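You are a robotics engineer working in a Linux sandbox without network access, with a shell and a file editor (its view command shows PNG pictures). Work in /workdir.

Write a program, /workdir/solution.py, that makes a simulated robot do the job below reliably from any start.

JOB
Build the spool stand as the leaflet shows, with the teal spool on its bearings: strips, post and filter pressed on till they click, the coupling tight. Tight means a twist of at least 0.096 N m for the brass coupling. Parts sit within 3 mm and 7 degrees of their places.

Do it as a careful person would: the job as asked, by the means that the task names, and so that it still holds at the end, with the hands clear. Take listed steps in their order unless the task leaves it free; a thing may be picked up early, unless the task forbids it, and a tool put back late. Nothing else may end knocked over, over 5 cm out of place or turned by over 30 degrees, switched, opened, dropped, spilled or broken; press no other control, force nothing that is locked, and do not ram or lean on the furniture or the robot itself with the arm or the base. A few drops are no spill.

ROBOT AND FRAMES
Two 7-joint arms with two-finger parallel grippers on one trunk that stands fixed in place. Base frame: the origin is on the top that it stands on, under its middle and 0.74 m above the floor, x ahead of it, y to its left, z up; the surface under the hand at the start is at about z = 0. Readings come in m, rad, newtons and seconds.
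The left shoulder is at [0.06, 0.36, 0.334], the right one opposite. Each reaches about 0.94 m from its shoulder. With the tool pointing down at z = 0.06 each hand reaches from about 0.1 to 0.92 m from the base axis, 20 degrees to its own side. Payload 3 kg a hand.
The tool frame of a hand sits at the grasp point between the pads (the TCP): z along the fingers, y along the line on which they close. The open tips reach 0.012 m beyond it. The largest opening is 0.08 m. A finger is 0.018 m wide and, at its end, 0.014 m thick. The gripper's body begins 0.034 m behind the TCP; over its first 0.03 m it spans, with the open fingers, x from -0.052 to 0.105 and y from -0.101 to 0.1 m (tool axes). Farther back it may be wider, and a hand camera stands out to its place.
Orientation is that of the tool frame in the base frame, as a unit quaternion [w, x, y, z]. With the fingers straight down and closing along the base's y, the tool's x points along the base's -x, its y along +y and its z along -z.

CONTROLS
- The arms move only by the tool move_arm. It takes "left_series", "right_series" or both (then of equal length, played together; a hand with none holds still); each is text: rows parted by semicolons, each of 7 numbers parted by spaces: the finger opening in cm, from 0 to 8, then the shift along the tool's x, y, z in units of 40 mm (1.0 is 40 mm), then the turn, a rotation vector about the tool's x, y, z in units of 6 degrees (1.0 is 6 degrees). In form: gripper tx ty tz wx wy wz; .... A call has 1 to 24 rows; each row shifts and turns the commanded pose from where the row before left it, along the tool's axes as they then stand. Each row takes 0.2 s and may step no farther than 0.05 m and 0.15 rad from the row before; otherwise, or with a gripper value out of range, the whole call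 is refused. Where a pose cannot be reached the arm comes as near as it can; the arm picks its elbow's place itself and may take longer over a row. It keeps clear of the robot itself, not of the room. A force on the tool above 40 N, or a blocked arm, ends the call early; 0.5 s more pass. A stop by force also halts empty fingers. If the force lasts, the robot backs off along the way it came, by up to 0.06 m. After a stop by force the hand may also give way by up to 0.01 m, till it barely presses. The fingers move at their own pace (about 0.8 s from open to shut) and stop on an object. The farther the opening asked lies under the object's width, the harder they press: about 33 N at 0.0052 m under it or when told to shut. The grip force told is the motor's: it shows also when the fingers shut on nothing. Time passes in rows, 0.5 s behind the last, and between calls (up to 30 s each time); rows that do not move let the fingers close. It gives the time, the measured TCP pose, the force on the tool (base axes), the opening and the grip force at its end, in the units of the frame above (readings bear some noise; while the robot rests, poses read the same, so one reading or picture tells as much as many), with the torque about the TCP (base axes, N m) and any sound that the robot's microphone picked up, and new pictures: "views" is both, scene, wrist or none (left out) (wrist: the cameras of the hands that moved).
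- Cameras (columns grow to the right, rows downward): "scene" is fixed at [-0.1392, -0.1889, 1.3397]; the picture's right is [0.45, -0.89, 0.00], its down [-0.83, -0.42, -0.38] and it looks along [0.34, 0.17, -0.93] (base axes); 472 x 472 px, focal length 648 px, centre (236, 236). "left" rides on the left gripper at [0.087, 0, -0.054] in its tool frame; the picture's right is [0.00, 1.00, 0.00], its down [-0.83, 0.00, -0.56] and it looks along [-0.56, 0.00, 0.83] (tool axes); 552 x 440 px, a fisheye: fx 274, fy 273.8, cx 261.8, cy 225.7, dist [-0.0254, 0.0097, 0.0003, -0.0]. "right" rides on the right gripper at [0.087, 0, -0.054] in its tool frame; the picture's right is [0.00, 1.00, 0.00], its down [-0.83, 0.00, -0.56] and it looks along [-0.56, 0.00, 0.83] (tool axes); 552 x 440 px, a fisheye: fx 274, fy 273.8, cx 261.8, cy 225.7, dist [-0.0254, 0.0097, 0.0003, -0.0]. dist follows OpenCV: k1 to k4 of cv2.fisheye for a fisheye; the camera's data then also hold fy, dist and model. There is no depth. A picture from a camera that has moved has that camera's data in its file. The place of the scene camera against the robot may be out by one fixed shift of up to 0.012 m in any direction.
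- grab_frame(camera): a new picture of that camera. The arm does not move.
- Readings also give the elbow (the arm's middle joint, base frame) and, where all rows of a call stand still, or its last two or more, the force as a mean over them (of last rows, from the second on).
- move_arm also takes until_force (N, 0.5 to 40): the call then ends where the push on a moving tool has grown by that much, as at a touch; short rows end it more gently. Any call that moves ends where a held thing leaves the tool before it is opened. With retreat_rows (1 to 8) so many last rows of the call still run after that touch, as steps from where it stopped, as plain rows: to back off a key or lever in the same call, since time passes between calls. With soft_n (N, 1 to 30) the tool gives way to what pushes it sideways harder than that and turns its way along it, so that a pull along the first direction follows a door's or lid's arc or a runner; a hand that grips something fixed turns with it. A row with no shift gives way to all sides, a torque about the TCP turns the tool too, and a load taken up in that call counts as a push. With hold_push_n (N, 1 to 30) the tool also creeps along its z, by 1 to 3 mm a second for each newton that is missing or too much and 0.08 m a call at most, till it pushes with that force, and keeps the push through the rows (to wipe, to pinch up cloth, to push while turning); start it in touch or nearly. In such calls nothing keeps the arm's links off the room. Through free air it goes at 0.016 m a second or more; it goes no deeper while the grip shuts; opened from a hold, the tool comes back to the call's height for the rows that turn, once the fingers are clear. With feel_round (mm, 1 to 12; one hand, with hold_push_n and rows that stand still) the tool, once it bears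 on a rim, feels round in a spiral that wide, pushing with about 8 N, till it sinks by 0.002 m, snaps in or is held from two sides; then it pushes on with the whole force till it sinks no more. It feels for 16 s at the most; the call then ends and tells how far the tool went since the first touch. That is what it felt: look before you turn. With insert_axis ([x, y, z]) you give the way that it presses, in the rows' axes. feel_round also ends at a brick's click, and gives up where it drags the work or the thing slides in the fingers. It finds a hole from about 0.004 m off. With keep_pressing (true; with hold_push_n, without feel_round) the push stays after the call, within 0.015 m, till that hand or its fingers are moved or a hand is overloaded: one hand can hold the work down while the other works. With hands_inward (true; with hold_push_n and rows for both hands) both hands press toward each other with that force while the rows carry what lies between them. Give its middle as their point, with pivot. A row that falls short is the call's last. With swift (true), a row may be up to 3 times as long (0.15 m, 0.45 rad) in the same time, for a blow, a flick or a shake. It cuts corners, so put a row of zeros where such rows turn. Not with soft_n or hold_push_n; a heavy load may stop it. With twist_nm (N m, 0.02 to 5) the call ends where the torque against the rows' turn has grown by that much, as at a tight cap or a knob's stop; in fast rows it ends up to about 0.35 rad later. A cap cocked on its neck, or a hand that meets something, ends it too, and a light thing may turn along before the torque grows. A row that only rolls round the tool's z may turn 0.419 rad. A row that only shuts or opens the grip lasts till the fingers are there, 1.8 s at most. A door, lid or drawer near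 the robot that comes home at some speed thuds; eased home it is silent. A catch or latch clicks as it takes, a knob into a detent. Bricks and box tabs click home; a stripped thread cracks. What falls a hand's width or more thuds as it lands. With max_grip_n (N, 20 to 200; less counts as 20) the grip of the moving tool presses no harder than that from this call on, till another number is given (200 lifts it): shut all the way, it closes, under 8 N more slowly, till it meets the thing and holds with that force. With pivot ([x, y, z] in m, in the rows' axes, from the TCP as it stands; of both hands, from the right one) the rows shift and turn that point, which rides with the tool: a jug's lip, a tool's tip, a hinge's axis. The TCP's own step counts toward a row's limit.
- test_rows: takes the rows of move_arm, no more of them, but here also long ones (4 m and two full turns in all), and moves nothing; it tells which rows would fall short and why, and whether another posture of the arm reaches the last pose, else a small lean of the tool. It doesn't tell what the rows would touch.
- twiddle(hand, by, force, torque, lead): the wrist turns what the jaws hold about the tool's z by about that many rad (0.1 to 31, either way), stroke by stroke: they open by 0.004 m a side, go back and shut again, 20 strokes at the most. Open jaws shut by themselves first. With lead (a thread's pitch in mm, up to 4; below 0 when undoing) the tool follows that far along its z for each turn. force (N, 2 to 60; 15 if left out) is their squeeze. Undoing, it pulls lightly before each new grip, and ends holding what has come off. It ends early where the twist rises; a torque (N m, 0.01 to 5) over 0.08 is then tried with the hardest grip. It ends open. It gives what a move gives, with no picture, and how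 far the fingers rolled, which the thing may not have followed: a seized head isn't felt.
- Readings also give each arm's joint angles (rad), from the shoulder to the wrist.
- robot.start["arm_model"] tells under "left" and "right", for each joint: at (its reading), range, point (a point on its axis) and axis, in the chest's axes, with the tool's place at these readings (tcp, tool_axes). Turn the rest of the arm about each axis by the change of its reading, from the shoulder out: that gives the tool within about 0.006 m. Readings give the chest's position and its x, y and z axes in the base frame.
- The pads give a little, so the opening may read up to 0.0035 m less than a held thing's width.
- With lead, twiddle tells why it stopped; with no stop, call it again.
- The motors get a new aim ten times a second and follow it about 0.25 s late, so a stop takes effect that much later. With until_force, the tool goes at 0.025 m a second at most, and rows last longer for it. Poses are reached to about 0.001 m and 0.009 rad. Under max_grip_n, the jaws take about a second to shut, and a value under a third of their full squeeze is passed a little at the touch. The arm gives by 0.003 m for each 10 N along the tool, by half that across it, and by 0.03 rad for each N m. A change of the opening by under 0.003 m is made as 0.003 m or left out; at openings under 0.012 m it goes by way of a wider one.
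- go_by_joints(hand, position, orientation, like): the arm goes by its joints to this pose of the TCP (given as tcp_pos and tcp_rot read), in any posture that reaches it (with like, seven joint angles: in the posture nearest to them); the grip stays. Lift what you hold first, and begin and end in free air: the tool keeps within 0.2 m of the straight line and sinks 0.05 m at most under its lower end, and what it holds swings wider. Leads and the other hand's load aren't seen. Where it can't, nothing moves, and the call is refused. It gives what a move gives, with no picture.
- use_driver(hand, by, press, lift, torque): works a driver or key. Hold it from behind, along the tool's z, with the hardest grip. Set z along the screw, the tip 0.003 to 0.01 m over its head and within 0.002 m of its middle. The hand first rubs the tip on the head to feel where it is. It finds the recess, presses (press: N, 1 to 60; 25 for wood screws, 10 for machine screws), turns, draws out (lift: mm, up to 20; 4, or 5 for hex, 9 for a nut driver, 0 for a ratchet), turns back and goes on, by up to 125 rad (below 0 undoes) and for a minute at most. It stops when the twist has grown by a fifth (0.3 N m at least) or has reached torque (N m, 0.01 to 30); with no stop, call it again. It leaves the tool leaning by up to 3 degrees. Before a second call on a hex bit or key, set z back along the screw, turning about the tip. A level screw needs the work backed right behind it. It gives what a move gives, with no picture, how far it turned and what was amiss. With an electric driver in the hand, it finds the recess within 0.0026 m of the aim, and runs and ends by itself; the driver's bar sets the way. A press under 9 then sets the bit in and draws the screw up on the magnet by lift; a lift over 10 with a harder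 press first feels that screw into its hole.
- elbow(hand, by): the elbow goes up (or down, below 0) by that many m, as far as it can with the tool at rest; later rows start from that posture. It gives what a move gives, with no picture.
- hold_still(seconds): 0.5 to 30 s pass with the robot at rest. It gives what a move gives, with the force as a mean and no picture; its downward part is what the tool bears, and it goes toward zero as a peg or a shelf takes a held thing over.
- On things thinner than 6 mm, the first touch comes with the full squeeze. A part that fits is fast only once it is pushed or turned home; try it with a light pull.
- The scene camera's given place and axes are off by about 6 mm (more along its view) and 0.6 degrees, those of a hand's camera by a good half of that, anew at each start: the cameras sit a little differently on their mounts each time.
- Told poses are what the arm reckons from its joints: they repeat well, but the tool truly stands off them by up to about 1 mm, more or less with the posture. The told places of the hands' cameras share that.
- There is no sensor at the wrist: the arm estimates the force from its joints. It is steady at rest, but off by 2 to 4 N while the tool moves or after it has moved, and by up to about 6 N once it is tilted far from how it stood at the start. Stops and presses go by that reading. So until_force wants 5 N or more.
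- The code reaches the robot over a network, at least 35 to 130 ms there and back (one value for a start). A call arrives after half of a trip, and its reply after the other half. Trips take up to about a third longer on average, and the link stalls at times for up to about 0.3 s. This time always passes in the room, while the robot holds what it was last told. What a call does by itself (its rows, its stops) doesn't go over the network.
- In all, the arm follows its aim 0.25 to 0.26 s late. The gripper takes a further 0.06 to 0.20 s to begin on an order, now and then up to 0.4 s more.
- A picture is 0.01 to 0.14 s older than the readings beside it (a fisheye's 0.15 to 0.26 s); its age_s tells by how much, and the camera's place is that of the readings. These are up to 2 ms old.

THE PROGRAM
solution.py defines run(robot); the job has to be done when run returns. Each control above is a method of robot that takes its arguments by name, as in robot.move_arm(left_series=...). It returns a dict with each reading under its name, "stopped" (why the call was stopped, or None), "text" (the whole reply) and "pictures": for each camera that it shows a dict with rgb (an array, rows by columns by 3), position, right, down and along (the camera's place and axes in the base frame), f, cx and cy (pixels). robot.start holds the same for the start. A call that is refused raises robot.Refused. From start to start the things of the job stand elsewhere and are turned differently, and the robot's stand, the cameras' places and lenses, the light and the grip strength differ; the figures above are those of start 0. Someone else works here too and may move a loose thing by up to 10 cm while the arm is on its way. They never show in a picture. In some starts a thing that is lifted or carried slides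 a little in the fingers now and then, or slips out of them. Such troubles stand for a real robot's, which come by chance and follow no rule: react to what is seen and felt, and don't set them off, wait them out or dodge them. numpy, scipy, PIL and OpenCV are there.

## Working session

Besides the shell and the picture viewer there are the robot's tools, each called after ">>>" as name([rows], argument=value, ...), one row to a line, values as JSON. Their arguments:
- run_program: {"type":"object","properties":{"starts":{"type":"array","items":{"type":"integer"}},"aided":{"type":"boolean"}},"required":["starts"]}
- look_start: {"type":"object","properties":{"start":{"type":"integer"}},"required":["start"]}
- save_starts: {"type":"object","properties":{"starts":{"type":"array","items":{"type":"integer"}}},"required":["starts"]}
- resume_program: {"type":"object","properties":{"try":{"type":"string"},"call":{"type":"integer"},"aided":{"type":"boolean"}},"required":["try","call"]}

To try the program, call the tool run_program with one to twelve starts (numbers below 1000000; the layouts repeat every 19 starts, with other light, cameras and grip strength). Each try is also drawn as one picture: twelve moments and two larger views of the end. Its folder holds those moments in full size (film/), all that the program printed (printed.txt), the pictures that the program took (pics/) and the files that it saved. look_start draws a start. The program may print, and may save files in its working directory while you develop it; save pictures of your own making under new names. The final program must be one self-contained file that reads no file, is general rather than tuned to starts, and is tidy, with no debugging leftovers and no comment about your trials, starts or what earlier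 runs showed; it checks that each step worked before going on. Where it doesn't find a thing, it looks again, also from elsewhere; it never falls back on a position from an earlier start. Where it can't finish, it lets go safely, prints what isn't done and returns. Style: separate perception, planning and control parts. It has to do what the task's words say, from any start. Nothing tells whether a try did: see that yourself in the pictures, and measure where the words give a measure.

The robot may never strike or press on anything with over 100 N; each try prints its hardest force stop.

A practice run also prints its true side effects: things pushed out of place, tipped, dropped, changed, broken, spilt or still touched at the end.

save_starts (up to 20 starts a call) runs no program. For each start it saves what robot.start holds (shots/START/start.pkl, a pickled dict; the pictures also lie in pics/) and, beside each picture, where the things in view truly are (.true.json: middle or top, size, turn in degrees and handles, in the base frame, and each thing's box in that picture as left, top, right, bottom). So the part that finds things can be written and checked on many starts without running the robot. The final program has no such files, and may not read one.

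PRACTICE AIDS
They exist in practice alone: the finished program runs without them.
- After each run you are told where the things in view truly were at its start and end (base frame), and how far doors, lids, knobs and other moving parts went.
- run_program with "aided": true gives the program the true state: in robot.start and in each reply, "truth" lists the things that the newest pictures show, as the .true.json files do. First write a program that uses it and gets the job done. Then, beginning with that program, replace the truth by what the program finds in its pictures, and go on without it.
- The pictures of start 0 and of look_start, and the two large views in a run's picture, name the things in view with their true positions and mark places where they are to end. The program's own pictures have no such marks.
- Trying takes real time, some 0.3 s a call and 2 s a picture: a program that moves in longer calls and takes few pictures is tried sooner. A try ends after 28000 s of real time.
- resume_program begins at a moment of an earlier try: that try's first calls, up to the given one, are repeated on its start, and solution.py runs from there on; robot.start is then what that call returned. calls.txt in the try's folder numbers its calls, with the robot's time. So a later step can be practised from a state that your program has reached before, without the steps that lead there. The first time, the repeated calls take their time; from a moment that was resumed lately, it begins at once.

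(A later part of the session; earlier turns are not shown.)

```bash
cd /workdir; cat dev/src/40_kin.py
```

```text
# ======================================================================================
# Planning: the arms' kinematics, clearances and paths
# ======================================================================================

# Modified Denavit-Hartenberg rows (a, d, alpha) from the shoulder out, and the tool's length.
LINKS = [(0, 0, 0), (0, 0, -np.pi / 2), (0, 0.316, np.pi / 2), (0.0825, 0, np.pi / 2),
         (-0.0825, 0.384, -np.pi / 2), (0, 0, np.pi / 2), (0.088, 0, np.pi / 2)]
TOOL_LENGTH = 0.207
JOINT_ZERO = np.array([0, 0, 0, 0, 0, np.pi, np.pi])

# Balls that cover the right arm's links: (link, x, y, z, radius). The left arm is its mirror image.
LINK_BALLS = np.array([
    (0, 0, -0.07, 0, 0.06), (1, 0, 0, 0.07, 0.06), (1, 0, -0.09, 0.02, 0.06), (1, 0, -0.17, 0, 0.06),
    (2, 0, 0, -0.08, 0.06), (2, 0.04, 0.04, -0.02, 0.06), (2, 0.0825, 0.06, 0, 0.055),
    (3, 0, 0, 0.06, 0.055), (3, -0.05, 0.05, 0.03, 0.06), (3, -0.0825, 0.10, 0, 0.06),
    (4, 0, 0, -0.22, 0.06), (4, 0, 0.05, -0.17, 0.05), (4, 0, 0.08, -0.12, 0.04), (4, 0, 0.085, -0.06, 0.042),
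    (4, 0, 0.08, 0, 0.055), (4, 0, 0.035, 0, 0.05), (5, 0, 0, 0, 0.05), (5, 0.045, 0, 0, 0.05),
    (5, 0.088, 0.045, 0, 0.052), (5, 0.088, -0.01, 0, 0.05), (6, 0, 0, 0.075, 0.047),
    (6, 0.045, 0.02, 0.08, 0.028), (6, 0.045, -0.02, 0.08, 0.028)])
WRIST_BALLS = LINK_BALLS[:, 0] >= 5

# The fixed column under a shoulder, and the room above it that the upper arm needs even when it makes way.
ARM_FOOT = Boxes.spans((-155, 10, -97, 97, 0, 25), (-155, 72, -48, 48, 0, 140), (-130, 48, -72, 72, 0, 140), (-58, 58, -58, 58, 140, 280))
UPPER_ARM = Boxes.spans((-70, 70, -120, 120, 260, 400), (-70, 50, -60, 60, 400, 700))

ARM_MARGIN = 0.015      # the least room between an arm and a thing
ELBOW_ROOM = 0.025      # and between the two arms
LEVERS = np.array([0.6, 0.6, 0.5, 0.5, 0.25, 0.25, 0.12])       # about how far the hand goes for a radian of each joint


class Kinematics:
    """Forward and inverse kinematics of one arm."""

    def __init__(self, side, start):
        model = start["arm_model"][side]
        mirror = np.sign(model["axis"][0][2])
        self.signs = np.array([mirror, 1, mirror, -1, mirror, -1, mirror])
        self.ball_places = LINK_BALLS[:, 1:4] * np.where(LINK_BALLS[:, :1] % 2, (1, 1, mirror), (1, mirror, 1))
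        self.shoulder = np.add(start["chest position"], model["point"][0])
        self.low, self.high = np.array(model["range"]).T
        self.whim, self.taste = 0.0, np.zeros(7)        # a random share of the strain, which makes plans come out differently

    @staticmethod
    def link(index, angles):
        a, d, alpha = LINKS[index]
        c, s, ca, sa = np.cos(angles), np.sin(angles), np.cos(alpha), np.sin(alpha)
        out = np.zeros((len(angles), 4, 4))
        out[:, 0, 0], out[:, 0, 1] = c, -s
        out[:, 1, 0], out[:, 1, 1], out[:, 2, 0], out[:, 2, 1] = s * ca, c * ca, s * sa, c * sa
        out[:, 1, 2], out[:, 2, 2], out[:, :, 3] = -sa, ca, (a, -d * sa, d * ca, 1)
        return out

    def frames(self, joints):
        """For each posture, the frames of the seven links and of the tool."""
        angles = np.atleast_2d(joints) * self.signs + JOINT_ZERO
        frame, out = shift(*self.shoulder), []
        for index in range(7):
            frame = frame @ self.link(index, angles[:, index])
            out.append(frame)
        return np.stack(out + [frame @ shift(z=TOOL_LENGTH)], 1)

    def tool(self, joints):
        return self.frames(joints)[0, 7]

    def balls(self, frames):
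        links = frames[:, LINK_BALLS[:, 0].astype(int)]
        return np.einsum("nbij,bj->nbi", links[..., :3, :3], self.ball_places) + links[..., :3, 3]

    def slack(self, joints):
        """How far the nearest joint is from its limit."""
        return np.minimum(joints - self.low, self.high - joints).min(-1)

    def strain(self, joints):
        """How awkward postures are: joints near their limits, the elbow low or stretched, the wrist twisted."""
        room = np.minimum(joints - self.low, self.high - joints)
        room[..., 3] += 0.15
        return ((np.maximum(0.45 - room, 0) ** 2).sum(-1) * 12 + 0.6 * joints[..., 2] ** 2 + 0.12 * joints[..., 4] ** 2
                + 0.08 * joints[..., 0] ** 2 + 6 * np.maximum(1.0 - joints[..., 3], 0) ** 2 + self.whim * np.sin(joints @ self.taste) ** 2)

    def postures(self, pose, slack=0.06):
        """Postures that reach the pose, over the last joint's range, the easiest first."""
        last = np.arange(self.low[6], self.high[6], 0.04) * self.signs[6] + np.pi
        wrist = pose @ shift(z=-TOOL_LENGTH) @ np.linalg.inv(self.link(6, last))
        back = np.einsum("ni,nij->nj", self.shoulder - wrist[:, :3, 3], wrist[:, :3, :3])
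        upper, fore = complex(-LINKS[3][0], -LINKS[2][1]), complex(LINKS[4][0], LINKS[4][1])
        cosine = (abs(upper) ** 2 + abs(fore) ** 2 - (back ** 2).sum(1)) / (2 * abs(upper) * abs(fore))
        elbow = np.angle(upper) - np.angle(fore) + np.arccos(np.clip(cosine, -1, 1))
        span = upper * np.exp(-1j * elbow) - fore
        sine = back[:, 2] / (span.real + 1e-12)
        keep = (np.abs(cosine) < 1) & (np.abs(sine) < 1)
        last, wrist, back, elbow, span, sine = (v[keep] for v in (last, wrist, back, elbow, span, sine))
        found = []
        for roll in (np.arcsin(sine), np.pi - np.arcsin(sine)):
            bend = np.arctan2(span.imag, span.real * np.cos(roll)) - np.arctan2(back[:, 1], back[:, 0])
            outer = self.link(3, elbow) @ self.link(4, roll) @ self.link(5, bend)
            r = wrist[:, :3, :3] @ outer[:, :3, :3].transpose(0, 2, 1)
            for s in (1, -1):
                found.append(np.stack([np.arctan2(s * r[:, 1, 2], s * r[:, 0, 2]),
                                       s * np.arccos(np.clip(r[:, 2, 2], -1, 1)),
                                       np.arctan2(s * r[:, 2, 1], -s * r[:, 2, 0]), elbow, roll, bend, last], 1))
        middle = (self.low + self.high) / 2
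        joints = ((np.concatenate(found) - JOINT_ZERO) * self.signs - middle + np.pi) % (2 * np.pi) - np.pi + middle
        joints = joints[self.slack(joints) > slack]
        return joints[np.argsort(self.strain(joints))]

    def follow(self, joints, poses, agility=0.065):
        """The postures with which the arm follows the poses by the least joint motion; None at a limit or near a singularity."""
        out = []
        for pose in poses:
            for _ in range(6):
                frames = self.frames(joints)[0]
                error = np.r_[pose[:3, 3] - frames[7, :3, 3], rotvec(pose[:3, :3] @ frames[7, :3, :3].T)]
                axes = frames[:7, :3, 2] * self.signs[:, None]
                jacobian = np.vstack([np.cross(axes, frames[7, :3, 3] - frames[:7, :3, 3]).T, axes.T])
                if np.abs(error).max() < 3e-4:
                    break
                joints = joints + jacobian.T @ np.linalg.solve(jacobian @ jacobian.T + 1e-4 * np.eye(6), error)
            else:
                return None
            if self.slack(joints) < 0.02 or np.linalg.svd(jacobian, compute_uv=False)[-1] < agility:
                return None
            out.append(joints)
        return np.array(out)


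class Clearance:
    """Tells how far one arm, with its hand and load, stays from the room, itself and the other arm."""

    def __init__(self, kinematics, opening, things, load=Boxes(), margin=3 * MM):
        """things: the boxes to avoid; load: boxes in the tool frame."""
        self.kinematics, self.things = kinematics, things + (ARM_FOOT + UPPER_ARM).moved(shift(*kinematics.shoulder[:2] * (1, -1)))
        self.hand = PALM.grown(margin) + finger_boxes(opening) + load
        self.foot = ARM_FOOT.moved(shift(*kinematics.shoulder[:2]))
        self.far_hand, self.far_balls, self.hands_meet = Boxes(), np.zeros((0, 4)), False

    def beside(self, other, joints, hands_meet=False):
        """The same, while the other arm stands in those postures."""
        both, frames = copy.copy(self), other.kinematics.frames(joints)
        both.far_hand = sum((other.hand.moved(tool) for tool in frames[:, 7]), Boxes())
        both.far_balls = np.vstack([np.c_[balls, LINK_BALLS[:, 4]] for balls in other.kinematics.balls(frames)])
        both.hands_meet = hands_meet
        return both

    def among(self, things):
        """The same among other things."""
        twin = copy.copy(self)
        twin.things = things
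        return twin

    def hand_to_boxes(self, tools, things, far=0.08):
        boxes = tools[:, None] @ self.hand.poses
        n, h, t = np.nonzero(things.distances(boxes[..., :3, 3]) - np.linalg.norm(self.hand.halves, axis=1)[:, None] < far)
        gaps = np.full(len(tools), far)
        if len(n):
            np.minimum.at(gaps, n, box_gaps(boxes[n, h], self.hand.halves[h], things.poses[t], things.halves[t]))
        return gaps

    def hand_to_balls(self, tools, centres, radii):
        local = (centres - tools[:, None, :3, 3]) @ tools[:, :3, :3]
        return (self.hand.distances(local).min(-1) - radii).min(-1)

    def of_hand(self, tools):
        """Clearance of the hand at these tool poses, up to 4 cm."""
        return self.hand_to_boxes(tools, self.things + self.foot, 0.04)

    def of_arm(self, joints):
        """Clearance of the links in these postures; that of the arm from itself counts fourfold, as it is known well."""
        frames = self.kinematics.frames(joints)
        balls, radii = self.kinematics.balls(frames), LINK_BALLS[:, 4] + ARM_MARGIN
        pairs = np.linalg.norm(balls[:, WRIST_BALLS, None] - balls[:, None, :4], axis=-1)
        return np.min([((self.things.near(balls, 0.15) + TABLE).distances(balls[:, 2:]).min(-1) - radii[2:]).min(-1),
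                       (self.foot.distances(balls[:, 12:]).min(-1) - radii[12:]).min(-1),
                       4 * (self.hand_to_balls(frames[:, 7], balls[:, :12], LINK_BALLS[:12, 4]) - 5 * MM),
                       4 * (pairs - LINK_BALLS[WRIST_BALLS, 4, None] - LINK_BALLS[:4, 4]).min((1, 2))], 0)

    def from_other_arm(self, joints):
        """In these postures, the room that is left to the other arm and its hand beyond the least."""
        frames = self.kinematics.frames(joints)
        if not len(self.far_balls):
            return np.full(len(frames), np.inf)
        balls, tools, (centres, radii) = self.kinematics.balls(frames), frames[:, 7], (self.far_balls[:, :3], self.far_balls[:, 3])
        gaps = [(np.linalg.norm(balls[:, :, None] - centres, axis=-1) - LINK_BALLS[:, 4:] - radii).min((1, 2)) - ELBOW_ROOM,
                (self.far_hand.distances(balls).min(-1) - LINK_BALLS[:, 4]).min(-1) - ARM_MARGIN,
                self.hand_to_balls(tools, centres[None], radii) - ARM_MARGIN]
        return np.min(gaps if self.hands_meet else gaps + [self.hand_to_boxes(tools, self.far_hand) - 0.01], 0)

    def of(self, joints):
        """For each posture, the clearance from the room and that from the other arm."""
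        alone = np.minimum(self.of_arm(joints), self.of_hand(self.kinematics.frames(joints)[:, 7]))
        return np.c_[alone, self.from_other_arm(joints)]


def waiting_postures(kinematics, rng):
    """Easy postures with the hand in the air on the arm's own side."""
    postures = []
    for _ in range(600):
        place = rng.uniform((0.22, -0.25, 0.18), (0.62, 0.2, 0.6)) * (1, np.sign(kinematics.shoulder[1]), 1)
        tool = shift(*place + (0, kinematics.shoulder[1], 0)) @ turn(z=rng.uniform(-2, 2)) @ DOWN @ turn(y=rng.uniform(0, 0.5))
        postures += list(kinematics.postures(tool, 0.3)[:1])
    return np.array(postures)


class Line:
    """The postures with which an arm runs straight through some tool poses, and how awkward they are."""

    def __init__(self, clearance, postures, cost):
        self.clearance, self.postures, self.cost = clearance, postures, cost
        self.first, self.last = postures[0], postures[-1]

    def last_balls(self):
        return self.clearance.kinematics.balls(self.clearance.kinematics.frames(self.last))[0]


def plan_lines(clearance, poses, near=None, tries=5, variety=0.15):
    """Lines through the poses whose postures differ by that much, the easiest first."""
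    def links_gaps(postures):
        return np.minimum(clearance.of_arm(postures), clearance.from_other_arm(postures))

    kinematics = clearance.kinematics
    ends = kinematics.postures(poses[-1])
    if not len(ends) or clearance.of_hand(np.array(poses)).min() < 0 or not len(kinematics.postures(poses[0])):
        return
    way = [poses[0]] + [p for a, b in zip(poses, poses[1:]) for p in between(a, b, 0.015, 0.12)]
    if clearance.of_hand(np.array(way)).min() < 0:
        return
    ends = ends[::1 + len(ends) // 60]
    gaps = links_gaps(ends)
    costs = kinematics.strain(ends) + 40 * np.maximum(0.02 - gaps, 0)
    if near is not None:
        costs = costs + 0.25 * np.linalg.norm(ends - near, axis=1)
    tried = []
    for index in np.argsort(costs):
        if len(tried) < tries and gaps[index] > 0 and all(np.abs(ends[index] - q).max() > variety for q in tried):
            tried.append(ends[index])
            back = kinematics.follow(ends[index], way[::-1])
            if back is not None and links_gaps(back).min() > 0 and kinematics.slack(back).min() > 0.05:
                cramped = 100 * max(0.02 - clearance.of(back[-1]).min(), 0)
                yield Line(clearance, back[::-1], costs[index] + 0.3 * kinematics.strain(back[-1]) + cramped)


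def plan_line(clearance, poses, near=None, tries=5):
    return next(plan_lines(clearance, poses, near, tries), None)


def plan_together(lines, helping):
    """Of lines for one arm and lines for the other, the easiest two that leave each other room: (cost, line, line) or None."""
    def samples(line):
        return line.postures[np.linspace(0, len(line.postures) - 1, 4).astype(int)]

    if not lines or not helping:
        return None
    own, other = (np.array([line.last_balls() for line in group]) for group in (lines, helping))
    gaps = np.linalg.norm(own[:, None, :, None] - other[None, :, None], axis=-1) - LINK_BALLS[:, 4:] - LINK_BALLS[:, 4]
    gaps = gaps.min((2, 3)) - ELBOW_ROOM
    costs = np.add.outer([line.cost for line in lines], [line.cost for line in helping]) + 40 * np.maximum(0.03 - gaps, 0)
    for a, b in zip(*np.unravel_index(np.argsort(costs, None), costs.shape)):
        far = [helping[b].first, helping[b].last]
        if gaps[a, b] > 0 and lines[a].clearance.beside(helping[b].clearance, far).from_other_arm(samples(lines[a])).min() > 0:
            return costs[a, b], lines[a], helping[b]
    return None


def plan_run(clearance, posture, way, wanted=0.01):
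    """The postures along the free part of a straight run from this posture; way is a shift in the base frame."""
    kinematics, run = clearance.kinematics, [posture]
    start = kinematics.tool(posture)
    least = np.minimum(clearance.of(posture) - 1 * MM, wanted)
    for tool in between(start, shift(*way) @ start, 0.02, 1):
        onward = kinematics.follow(run[-1], [tool])
        if onward is None or kinematics.slack(onward[0]) < 0.1 or (clearance.of(onward) < least).any():
            break
        run.append(onward[0])
    return run


def plan_escape(clearance, posture, rng, wanted):
    """This posture and, if it is in close quarters, small steps from it each of which gains room."""
    def room(postures):
        gaps = np.minimum(clearance.of(postures), wanted)
        return gaps.min(1) + 0.05 * gaps.sum(1)

    way, heading = [posture], 0
    while len(way) < 16 and clearance.of(way[-1]).min() < wanted:
        steps = heading + rng.normal(size=(60, 7)) * 0.005 / LEVERS
        steps = way[-1] + steps * (0.03 / (np.abs(steps) @ LEVERS))[:, None]
        rooms = np.where(clearance.kinematics.slack(steps) > 0.05, room(steps), -np.inf)
        if rooms.max() < room(way[-1]) + 0.2 * MM:
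            break
        way.append(steps[np.argmax(rooms)])
        heading = (way[-1] - way[-2]) / 2
    return way


def is_handy(tool):
    """Whether a tool pose is one that a path may lead through: before the trunk, and not pointing up."""
    return tool[2, 2] < 0 and tool[0, 3] > 0.05 and 0.05 < tool[2, 3] < 0.55


def plan_path(clearance, start, goal, rng, attempts=300, wanted=0.025):
    """Postures between which straight joint moves lead from start to goal, without the start; None if none are found.

    Two trees grow from the ends till they meet. Near an end that is in close quarters, less room is asked for.
    """
    def stride(a, b):
        """The farthest posture on the way from a to b up to which that is free."""
        way = np.linspace(a, b, 2 + int(np.abs(b - a) @ LEVERS / 0.025))
        for first in range(1, len(way), 8):
            steps = way[first:first + 8]
            needed = np.minimum((end_gaps + 0.04 * (np.abs(steps[:, None] - ends) @ LEVERS)[..., None]).min(1), wanted)
            blocked = (clearance.of(steps) < needed).any(1)
            if blocked.any():
                return way[first + np.argmax(blocked) - 1]
        return b

    def grow(branches, aim):
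        nearest = branches[np.argmin(np.abs([branch[-1] - aim for branch in branches]) @ LEVERS)]
        reached = stride(nearest[-1], aim)
        branches += [nearest + [reached]] * bool((reached != nearest[-1]).any())
        return nearest + [reached]

    def shortened(path):
        out = path[:1]
        while len(path) > 1:
            path = path[next(i for i in range(len(path) - 1, 0, -1) if i == 1 or stride(path[0], path[i]) is path[i]):]
            out.append(path[0])
        return out

    kinematics = clearance.kinematics
    trees, paths = [[plan_escape(clearance, end, rng, wanted + 0.01)] for end in (start, goal)], []
    ends = np.array(trees[0][0] + trees[1][0])
    end_gaps = np.minimum(clearance.of(ends), wanted) - 2 * MM
    if stride(start, goal) is goal:
        return [goal]
    for attempt in range(attempts):
        tree, other = trees[attempt % 2], trees[1 - attempt % 2]
        branch = tree[rng.integers(len(tree)) if rng.random() < 0.6 else 0]
        if attempt % 4 < 2:
            heading = unit(rng.normal(size=3) + (0, np.sign(kinematics.shoulder[1]), 0.7))
            run = plan_run(clearance, branch[-1], heading * rng.uniform(0.1, 0.3), wanted)[1:]
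            one = branch + list(itertools.takewhile(lambda posture: is_handy(kinematics.tool(posture)), run))
            tree += [one] * (len(one) > len(branch))
        else:
            aim = branch[-1] + rng.random() * (other[0][-1] - branch[-1]) + rng.normal(size=7) * rng.uniform(0.1, 0.6)
            aim = np.clip(aim, kinematics.low + 0.12, kinematics.high - 0.12)
            one = grow(tree, aim) if is_handy(kinematics.tool(aim)) else branch
        two = one[-1] is not branch[-1] and grow(other, one[-1])
        if two and two[-1] is one[-1]:
            paths.append(shortened((one + two[-2::-1])[::-1 if attempt % 2 else 1]))
        if len(paths) == 4 or paths and attempt > 60:
            break
    return min(paths, key=lambda path: np.linalg.norm(np.diff(path, axis=0) * LEVERS, axis=1).sum() + 0.1 * len(path))[1:] if paths else None


def along(path, spacing=0.12):
    """Postures all along a path."""
    return [q for a, b in zip(path, path[1:]) for q in np.linspace(a, b, 2 + int(np.abs(b - a) @ LEVERS / spacing))[1:]]
```

```bash
cd /workdir; cat dev/src/50_plans.py dev/src/60_arm.py
```

```text
# ======================================================================================
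# Planning: picking up, handing over and fitting
# ======================================================================================

PICK_HEIGHT = 0.065
HANDOVER_RUN = 0.055
PINCH_RUN = 0.045
PINCH_OPENING = 0.041


class Pick:
    """A way to come down on a part: the grasp is meant for the part turned by the symmetry."""

    def __init__(self, side, grasp, symmetry, line):
        self.side, self.grasp, self.symmetry, self.line, self.cost = side, grasp, symmetry, line, line.cost


class Fitting:
    """A way to bring a part to its seat, turned by the spin; where the other hand helps, with its line and its (frame, pinch)."""

    def __init__(self, cost, side, hold, spin, line, helping=None, pinch=None):
        self.cost, self.side, self.hold, self.spin, self.line = cost, side, hold, spin, line
        self.helping, self.pinch = helping, pinch


def cheapest(plans):
    return min((plan for plan in plans if plan), key=lambda plan: plan.cost, default=None)


def plan_pick(cell, kinematics, side, part, grasp, pose=None):
    """The easiest way to come down on the part, where it is or at that pose, with this grasp; or None."""
    clearance = Clearance(kinematics[side], grasp.opening, cell.obstacles([part]))
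    plans = []
    for symmetry in HANDLING[part.name].symmetries:
        tool = (part.pose() if pose is None else pose) @ symmetry @ grasp.pose
        line = (tool @ turn(y=-grasp.tilt * DEG))[2, 2] < -0.95 and plan_line(clearance, [shift(z=PICK_HEIGHT) @ tool, tool])
        plans.append(line and Pick(side, grasp, symmetry, line))
    return cheapest(plans)


def helping_lines(cell, kinematics, side, places):
    """The lines on which this hand can come to pinch frames at these ends, each with its frame and its grasp."""
    lines = {}
    for frame, end in places:
        for pinch in pinches(end):
            tool = frame.pose() @ pinch.pose
            clearance = Clearance(kinematics[side], pinch.opening, cell.obstacles(cell.rails()))
            for line in plan_lines(clearance, [tool @ shift(z=-PINCH_RUN), tool], tries=4, variety=0.4):
                lines[line] = frame, pinch
    return lines


def fitting_ways(seat, hold, in_part):
    """The tool poses with which a part can be fitted, for each symmetry that leaves the hand above it."""
    if seat.name == "strip":
        held = [seat.at(offset) @ pitched(hold) @ in_part for offset in seat.way]
        yield pitched(hold), held + [seat.carrier.pose() @ over_strip(hold, height, 16) for height in (27, -3)]
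        return
    for symmetry in HANDLING[seat.name].symmetries:
        tools = [seat.at(offset) @ symmetry @ in_part for offset in seat.way]
        if (seat.at() @ symmetry @ hold.pose)[2, 2] < -0.75:
            yield symmetry, tools + [tools[-1] @ turn(z=STROKE)] * (seat.name == "coupling")


def plan_fittings(cell, kinematics, seat, side, holds, part=None):
    """For each of the holds, the easiest way for this hand to fit a part. If the part is given, it is already in the hand."""
    fittings, helpers = [], {}
    for hold in holds:
        ways = fitting_ways(seat, hold, inverse(part.place.pose) if part else hold.pose)
        if seat.name == "strip":
            clearance = Clearance(kinematics[side], PINCH_OPENING, cell.obstacles(cell.rails()))
            places = ((seat.carrier, -strip_end(hold)),)
        else:
            clearance = Clearance(kinematics[side], hold.opening, cell.obstacles([cell.fitted.get(seat.step)]))
            places = tuple((cell.fitted["frame", s], -s) for s in (1, -1) if seat.name == "coupling")
        if not places:
            lines = [(symmetry, plan_line(clearance, tools), 2 * (1 + tools[0][2, 2])) for symmetry, tools in ways]
            fittings.append(cheapest(line and Fitting(line.cost + slant, side, hold, symmetry, line) for symmetry, line, slant in lines))
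            continue
        lines = {line: symmetry for symmetry, tools in ways for line in plan_lines(clearance, tools, tries=4, variety=0.4)}
        if lines and places not in helpers:
            helpers[places] = helping_lines(cell, kinematics, OTHER[side], places)
        both = lines and plan_together(list(lines), list(helpers[places]))
        if both:
            cost, line, helping = both
            fittings.append(Fitting(cost, side, hold, lines[line], line, helping, helpers[places][helping]))
    return sorted((fitting for fitting in fittings if fitting), key=lambda fitting: fitting.cost)


def all_fittings(cell, kinematics, seat):
    return [fitting for side in SIDES for fitting in plan_fittings(cell, kinematics, seat, side, HANDLING[seat.name].holds)]


def tightness(room):
    return 40 * max(0.025 - room, 0)


def plan_transfers(cell, kinematics, part, fittings, pose=None):
    """The ways to pick the part up for one of the fittings, as (cost, pick, fitting), the best first."""
    picks, plans = {}, []
    for fitting in fittings:
        ways = [(fitting.side, fitting.hold, 0.025)]
        ways += [(OTHER[fitting.side], grasp, room_between(grasp, fitting.hold)) for grasp in HANDLING[part.name].picks]
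        for side, grasp, room in ways:
            if room and (side, grasp) not in picks:
                picks[side, grasp] = plan_pick(cell, kinematics, side, part, grasp, pose)
            if room and picks[side, grasp]:
                plans.append((picks[side, grasp].cost + fitting.cost + tightness(room), picks[side, grasp], fitting))
    return sorted(plans, key=lambda plan: plan[0])


def plan_handover(clearances, giver, in_part, hold, rng, wanted=12):
    """A pose in the air at which one hand can take the part from the other; in_part is the giver's tool in the part's frame.

    Gives (the part's pose, the giver's posture, the taker's posture before it closes in), or None.
    """
    taker, near = OTHER[giver], np.array([0.36, 0, 0.24])
    found = []
    for attempt in range(4000):
        place = near + rng.normal(size=3) * (0.05, 0.07, 0.03) * (1 + attempt / 1500)
        part = pose_of(Rotation.random(rng=rng).as_matrix(), place)
        tools = {giver: part @ in_part, taker: part @ hold.pose}
        if max(tool[2, 2] for tool in tools.values()) > -0.25 or tools["left"][1, 2] > tools["right"][1, 2]:
            continue
        if not all(len(clearances[side].kinematics.postures(tool, 0.3)) for side, tool in tools.items()):
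            continue
        away = {side: tool @ shift(z=-HANDOVER_RUN) for side, tool in tools.items()}
        giving = plan_line(clearances[giver], [away[giver], tools[giver]], tries=2)
        taking = giving and plan_line(clearances[taker].beside(clearances[giver], giving.last, True), [away[taker], tools[taker]], tries=2)
        if taking:
            found.append((giving.cost + taking.cost + 3 * np.linalg.norm(place - near), part, giving.last, taking.first))
        if len(found) >= wanted:
            break
    return min(found, key=lambda plan: plan[0])[1:] if found else None


def viewpoints(target, distances, slants):
    """Tool poses whose camera has the target well in sight, from these distances and angles off the vertical."""
    for yaw, distance, slant, low in itertools.product(np.arange(18) * 20 * DEG, distances, slants, (-15, 0, 15)):
        tilt = 34 + low - slant
        tool = turn(z=yaw) @ DOWN @ turn(y=tilt * DEG)
        if -28 <= tilt <= 40:
            yield shift(*target - apply(tool @ LENS @ turn(x=-low * DEG), (0, 0, distance))) @ tool


def plan_looks(clearance, tools, penalty, near):
    """Postures for those of the tool poses that can be reached, the easiest and least penalised first."""
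    tools = np.array(list(tools))
    options = []
    for tool in tools[clearance.of_hand(tools) > 10 * MM]:
        postures = clearance.kinematics.postures(tool, 0.15)[:40:4]
        if len(postures):
            costs = penalty(tool) + clearance.kinematics.strain(postures) + 0.3 * np.linalg.norm(postures - near, axis=1)
            options.append((costs.min(), postures[np.argsort(costs)]))
    for _, postures in sorted(options, key=lambda option: option[0]):
        yield from postures[(clearance.of(postures) > (0.01, 0.025)).all(1)][:1]


# ======================================================================================
# Planning: moving things on the table
# ======================================================================================

WORKPLACE = np.array([0.32, 0.08])      # where both arms work best
AT_EASE = 2.5                           # the cost up to which a fitting is easy
AWKWARD = 6.0                           # the cost from which a part is better laid elsewhere first


def free_places(cell, part, attitude, keep_off=Boxes(), middle=WORKPLACE):
    """Poses in which the part would lie in this attitude on a free piece of table, those near the middle first."""
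    things, rest = cell.obstacles([part], Boxes()) + keep_off, part.kind.resting(attitude)
    spots = np.array(list(itertools.product(np.arange(0.2, 0.52, 0.03), np.arange(-0.18, cell.left_edge - 0.1, 0.03))))
    for spot in spots[np.argsort(np.linalg.norm(spots - middle, axis=1))]:
        for spin in spins(8):
            pose = shift(*spot) @ spin @ rest
            if part.shape.boxes.moved(pose).gaps(things).min() > 0.025:
                yield pose


def plan_put_down(cell, kinematics, side, part, grasp, pose):
    tool = pose @ grasp.pose
    return plan_line(Clearance(kinematics[side], grasp.opening, cell.obstacles([part])), [shift(z=PICK_HEIGHT) @ tool, tool])


def swept(shape, start, goal):
    return sum((shape.boxes.moved(pose) for pose in between(start, goal, 0.015, 0.12)), Boxes())


def plan_slide(kinematics, things, part, goal, riders=()):
    """The easiest pick whose line goes on to slide the part, with those that ride on it, over the table to the goal; or None."""
    handling, plans = HANDLING[part.name], []
    for side, grasp, symmetry in itertools.product(SIDES, handling.slides, handling.symmetries):
        start, end = part.pose() @ symmetry @ grasp.pose, goal @ symmetry @ grasp.pose
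        clearance = Clearance(kinematics[side], grasp.opening, things)
        free = all(clearance.among(rider.boxes()).of_hand(start[None]) > 0 for rider in riders)
        line = free and plan_line(clearance, [shift(z=PICK_HEIGHT) @ start, start, end])
        plans.append(line and Pick(side, grasp, symmetry, line))
    return cheapest(plans)


def plan_shifting(cell, kinematics, part, cost_at, keep_off=Boxes(), wanted=5):
    """A way to bring the part elsewhere, to a pose whose cost_at is low: (cost, pick, pose), or None."""
    handling, start = HANDLING[part.name], part.pose()
    picks = [plan_pick(cell, kinematics, side, part, grasp) for side in SIDES for grasp in handling.picks + handling.spares]
    picks = sorted((pick for pick in picks if pick), key=lambda pick: pick.cost)[:8]
    things, plans = cell.obstacles([part], Boxes()), []

    def lift_to(pose):
        for pick in picks:
            line = plan_put_down(cell, kinematics, pick.side, part, pick.grasp, pose @ pick.symmetry)
            if line:
                return pick.cost + line.cost, pick
        return None

    def slide_to(pose):
        pick = plan_slide(kinematics, things + TABLE, part, pose)
        return pick and (pick.cost + 10 * apart(start, pose)[0], pick)

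    for pose in itertools.islice(free_places(cell, part, pose_of(start[:3, :3]), keep_off, WORKPLACE if picks else start[:2, 3]), 400):
        if picks or handling.slides and apart(start, pose)[1] < 1.6 and swept(part.shape, start, pose).gaps(things).min() > 3 * MM:
            cost = cost_at(pose)
            way = np.isfinite(cost) and (lift_to if picks else slide_to)(pose)
            plans += [(cost + way[0], way[1], pose)] if way else []
        if len(plans) >= wanted:
            break
    return min(plans, key=lambda plan: plan[0], default=None)


def plan_clearing(cell, kinematics, seat):
    """If loose parts keep the hands from the seat, a way to shift one of them: (part, pick, pose), or None."""
    loose = cell.movables()
    fitting = cheapest(all_fittings(cell.with_parts([part for part in cell.parts if part not in loose]), kinematics, seat))
    for part in loose if fitting else ():
        def cost_at(pose):
            boxes, lines = part.shape.boxes.moved(pose).grown(5 * MM), filter(None, (fitting.line, fitting.helping))
            return np.inf if any(line.clearance.among(boxes).of(line.postures).min() < 0 for line in lines) else 0

        shifting = cost_at(part.pose()) and plan_shifting(cell, kinematics, part, cost_at)
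        if shifting:
            return part, *shifting[1:]
    return None


def plan_drag(cell, kinematics, wanted=8):
    """If the base is badly placed for the work, where to drag it: (pick, pose, the parts in the way), or None."""
    def unease(pose):
        return sum(max(cost - AT_EASE, 0) + 0.2 * cost for cost in rehearse(cell, kinematics, pose))

    @functools.cache
    def in_the_way(index):
        """The loose parts that the base meets on its way to that goal; None if it meets anything else."""
        if BASE.boxes.moved(goals[index]).gaps(fixed).min() < 0.015:
            return None
        way = swept(BASE, start, goals[index])
        return [part for part in loose if way.gaps(part.boxes()).min() < 5 * MM] if way.gaps(fixed).min() > 3 * MM else None

    base, start, loose, riders = cell.base, cell.base.pose(), cell.movables(), list(cell.fitted.values())
    fixed = cell.obstacles([base, *loose, *riders], Boxes())
    grid = itertools.product(np.arange(0.26, 0.47, 0.02), np.arange(-0.04, max(start[1, 3] + 0.05, 0.2), 0.02), np.arange(-90, 91, 15))
    goals = [shift(x, y) @ turn(z=yaw * DEG + yaw_of(start)) for x, y, yaw in grid]
    efforts = np.array([np.dot(apart(start, goal), (3, 0.3)) for goal in goals])
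    order = np.argsort(efforts + [8 * np.linalg.norm(goal[:2, 3] - WORKPLACE) for goal in goals])
    best, plan, tried = unease(start), None, []
    for allowed in (0, 1, 2, 3):
        for index in order:
            if best < AT_EASE + 1.5 * allowed or len(tried) >= wanted * (allowed + 1):
                break
            goal, parts = goals[index], in_the_way(index)
            if parts is None or len(parts) != allowed or any(np.dot(apart(goal, other), (1, 0.07)) < 0.03 for other in tried):
                continue
            pick = plan_slide(kinematics, cell.obstacles([base, *parts, *riders]), base, goal, riders)
            if pick:
                tried.append(goal)
                cost = unease(goal) + efforts[index] + 0.2 * pick.cost + 1.5 * allowed
                if cost < best:
                    best, plan = cost, (pick, goal, parts)
    return plan


def rehearse(cell, kinematics, base_pose):
    """For the steps that are still to do, what the easiest fitting would cost with the base at that pose."""
    model = cell.with_parts([Part(KINDS["base"], base_pose)] + cell.lying("spool"))
    for step in STEPS:
        seat = seat_of(model, step)
        if step not in cell.done:
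            yield min((fitting.cost for fitting in all_fittings(model, kinematics, seat)), default=50)
        model.parts.append(Part(KINDS[seat.name], UPRIGHT))
        model.seat(model.parts[-1], seat)


# ======================================================================================
# Control: moving one arm
# ======================================================================================

class Link:
    """The line to the robot; keeps its latest readings and counts the clicks that it has heard."""

    def __init__(self, robot):
        self.robot = robot
        self.readings = dict(robot.start)
        self.clicks = 0

    def call(self, name, **arguments):
        try:
            reply = getattr(self.robot, name)(**arguments)
        except self.robot.Refused as refusal:
            raise Trouble(f"{name} was refused: {refusal}") from None
        self.readings.update(reply)
        self.clicks += bool(re.search(r"heard:.*(snap|click)", reply.get("text", "")))
        return reply


class Arm:
    """One arm: its readings, its grip and its straight and joint moves."""

    def __init__(self, link, side):
        self.link, self.side = link, side
        self.kinematics = Kinematics(side, link.readings)
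        self.aim = self.pose            # the commanded pose, as far as it can be told
        self.grip = self.opening        # the opening last commanded
        self.way_out = []               # the poses by which the hand gets out of close quarters

    def reading(self, name):
        return np.array(self.link.readings[f"{self.side}_{name}"])

    @property
    def pose(self):
        return pose_of(Rotation.from_quat(np.roll(self.reading("tcp_rot"), -1)).as_matrix(), self.reading("tcp_pos"))

    @property
    def joints(self):
        return self.reading("joint angles")

    @property
    def opening(self):
        return float(self.reading("gripper_width"))

    def check_grip(self):
        if self.grip == 0 and self.opening < 3 * MM:
            raise Trouble(f"the {self.side} hand is shut and empty")

    def play(self, poses, grips=None, **options):
        """Sends the poses as rows; gives the last reply."""
        rows, before = [], self.aim
        for pose, grip in zip(poses, grips or [self.grip] * len(poses)):
            step = inverse(before) @ pose
            numbers = [np.clip(grip * 100, 0, 8), *step[:3, 3] / 0.04, *rotvec(step) / (6 * DEG)]
            rows.append(" ".join(f"{n:.5f}" for n in numbers))
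            before, self.grip = pose, grip
        for first in range(0, len(rows), 24):
            reply = self.link.call("move_arm", **{f"{self.side}_series": "; ".join(rows[first:first + 24])}, **options)
            if reply["stopped"]:
                break
        distance, angle = apart(self.pose, before)
        gave_way = reply["stopped"] or distance > 12 * MM or angle > 4 * DEG
        self.aim = blend(before, self.pose, 1 if gave_way else 0.4)
        self.check_grip()
        return reply

    def line(self, *goals, step=0.025, **options):
        """Moves straight through the goals, by this step for each row."""
        poses = [p for a, b in zip((self.aim, *goals), goals) for p in between(a, b, step, min(0.12, step * 12))]
        return self.play(poses, **options)

    def reach(self, *goals, **options):
        """A straight move that has to arrive."""
        reply = self.line(*goals, **options)
        distance, angle = apart(self.pose, goals[-1])
        if reply["stopped"] or distance > 5 * MM or angle > 3 * DEG:
            raise Trouble(f"the {self.side} arm ended {distance / MM:.0f} mm short: {reply['stopped']}")

    def creep(self, goal, run):
        """Comes to the goal along the run (a shift in the base frame) in short moves, each of which sharpens the aim."""
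        for share in np.linspace(1, 0, 5):
            self.reach(shift(*-share * np.asarray(run)) @ goal, step=0.006)

    def advance(self, vector, step=0.002, **options):
        """Shifts the hand by a vector in the base frame."""
        return self.line(shift(*vector) @ self.aim, step=step, **options)

    def set_grip(self, opening, force=200):
        """Opens or shuts the fingers and waits for them."""
        return self.play([self.aim] * 2, [opening] * 2, max_grip_n=force)

    def leave(self):
        """Gets out of close quarters, slowly at first."""
        way, self.way_out = self.way_out, []
        if way:
            self.line(between(self.aim, way[0], 0.02, 1)[0], step=0.005)
            self.line(*way)

    def twiddle(self, angle, torque, pitch):
        """Turns what is between the fingers along its thread and opens them; tells whether it met the torque."""
        reply = self.link.call("twiddle", hand=self.side, by=angle, force=20, torque=torque, lead=pitch / MM)
        self.aim, self.grip = self.pose, self.opening
        return bool(reply["stopped"])

    def swing(self, path):
        """Goes by the joints through these postures, in short legs; a leg that is refused is done in rows."""
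        before = self.joints
        for posture in path:
            legs = int(np.ceil(np.abs((posture - before) / [0.7, 0.6, 0.9, 0.7, 1.2, 1.0, 1.8]).max()))
            for start, joints in itertools.pairwise(np.linspace(before, posture, legs + 1)):
                goal = self.kinematics.tool(joints)
                quaternion = np.roll(Rotation.from_matrix(goal[:3, :3]).as_quat(), 1)
                try:
                    reply = self.link.call("go_by_joints", hand=self.side, position=goal[:3, 3].tolist(),
                                           orientation=quaternion.tolist(), like=joints.tolist())
                except Trouble:
                    self.reach(*self.kinematics.frames(np.linspace(start, joints, 7)[1:])[:, 7])
                    continue
                self.aim = self.pose if reply["stopped"] else goal
                self.check_grip()
                if reply["stopped"]:
                    raise Trouble(f"the {self.side} arm was stopped on its way: {reply['stopped']}")
            before = posture
```

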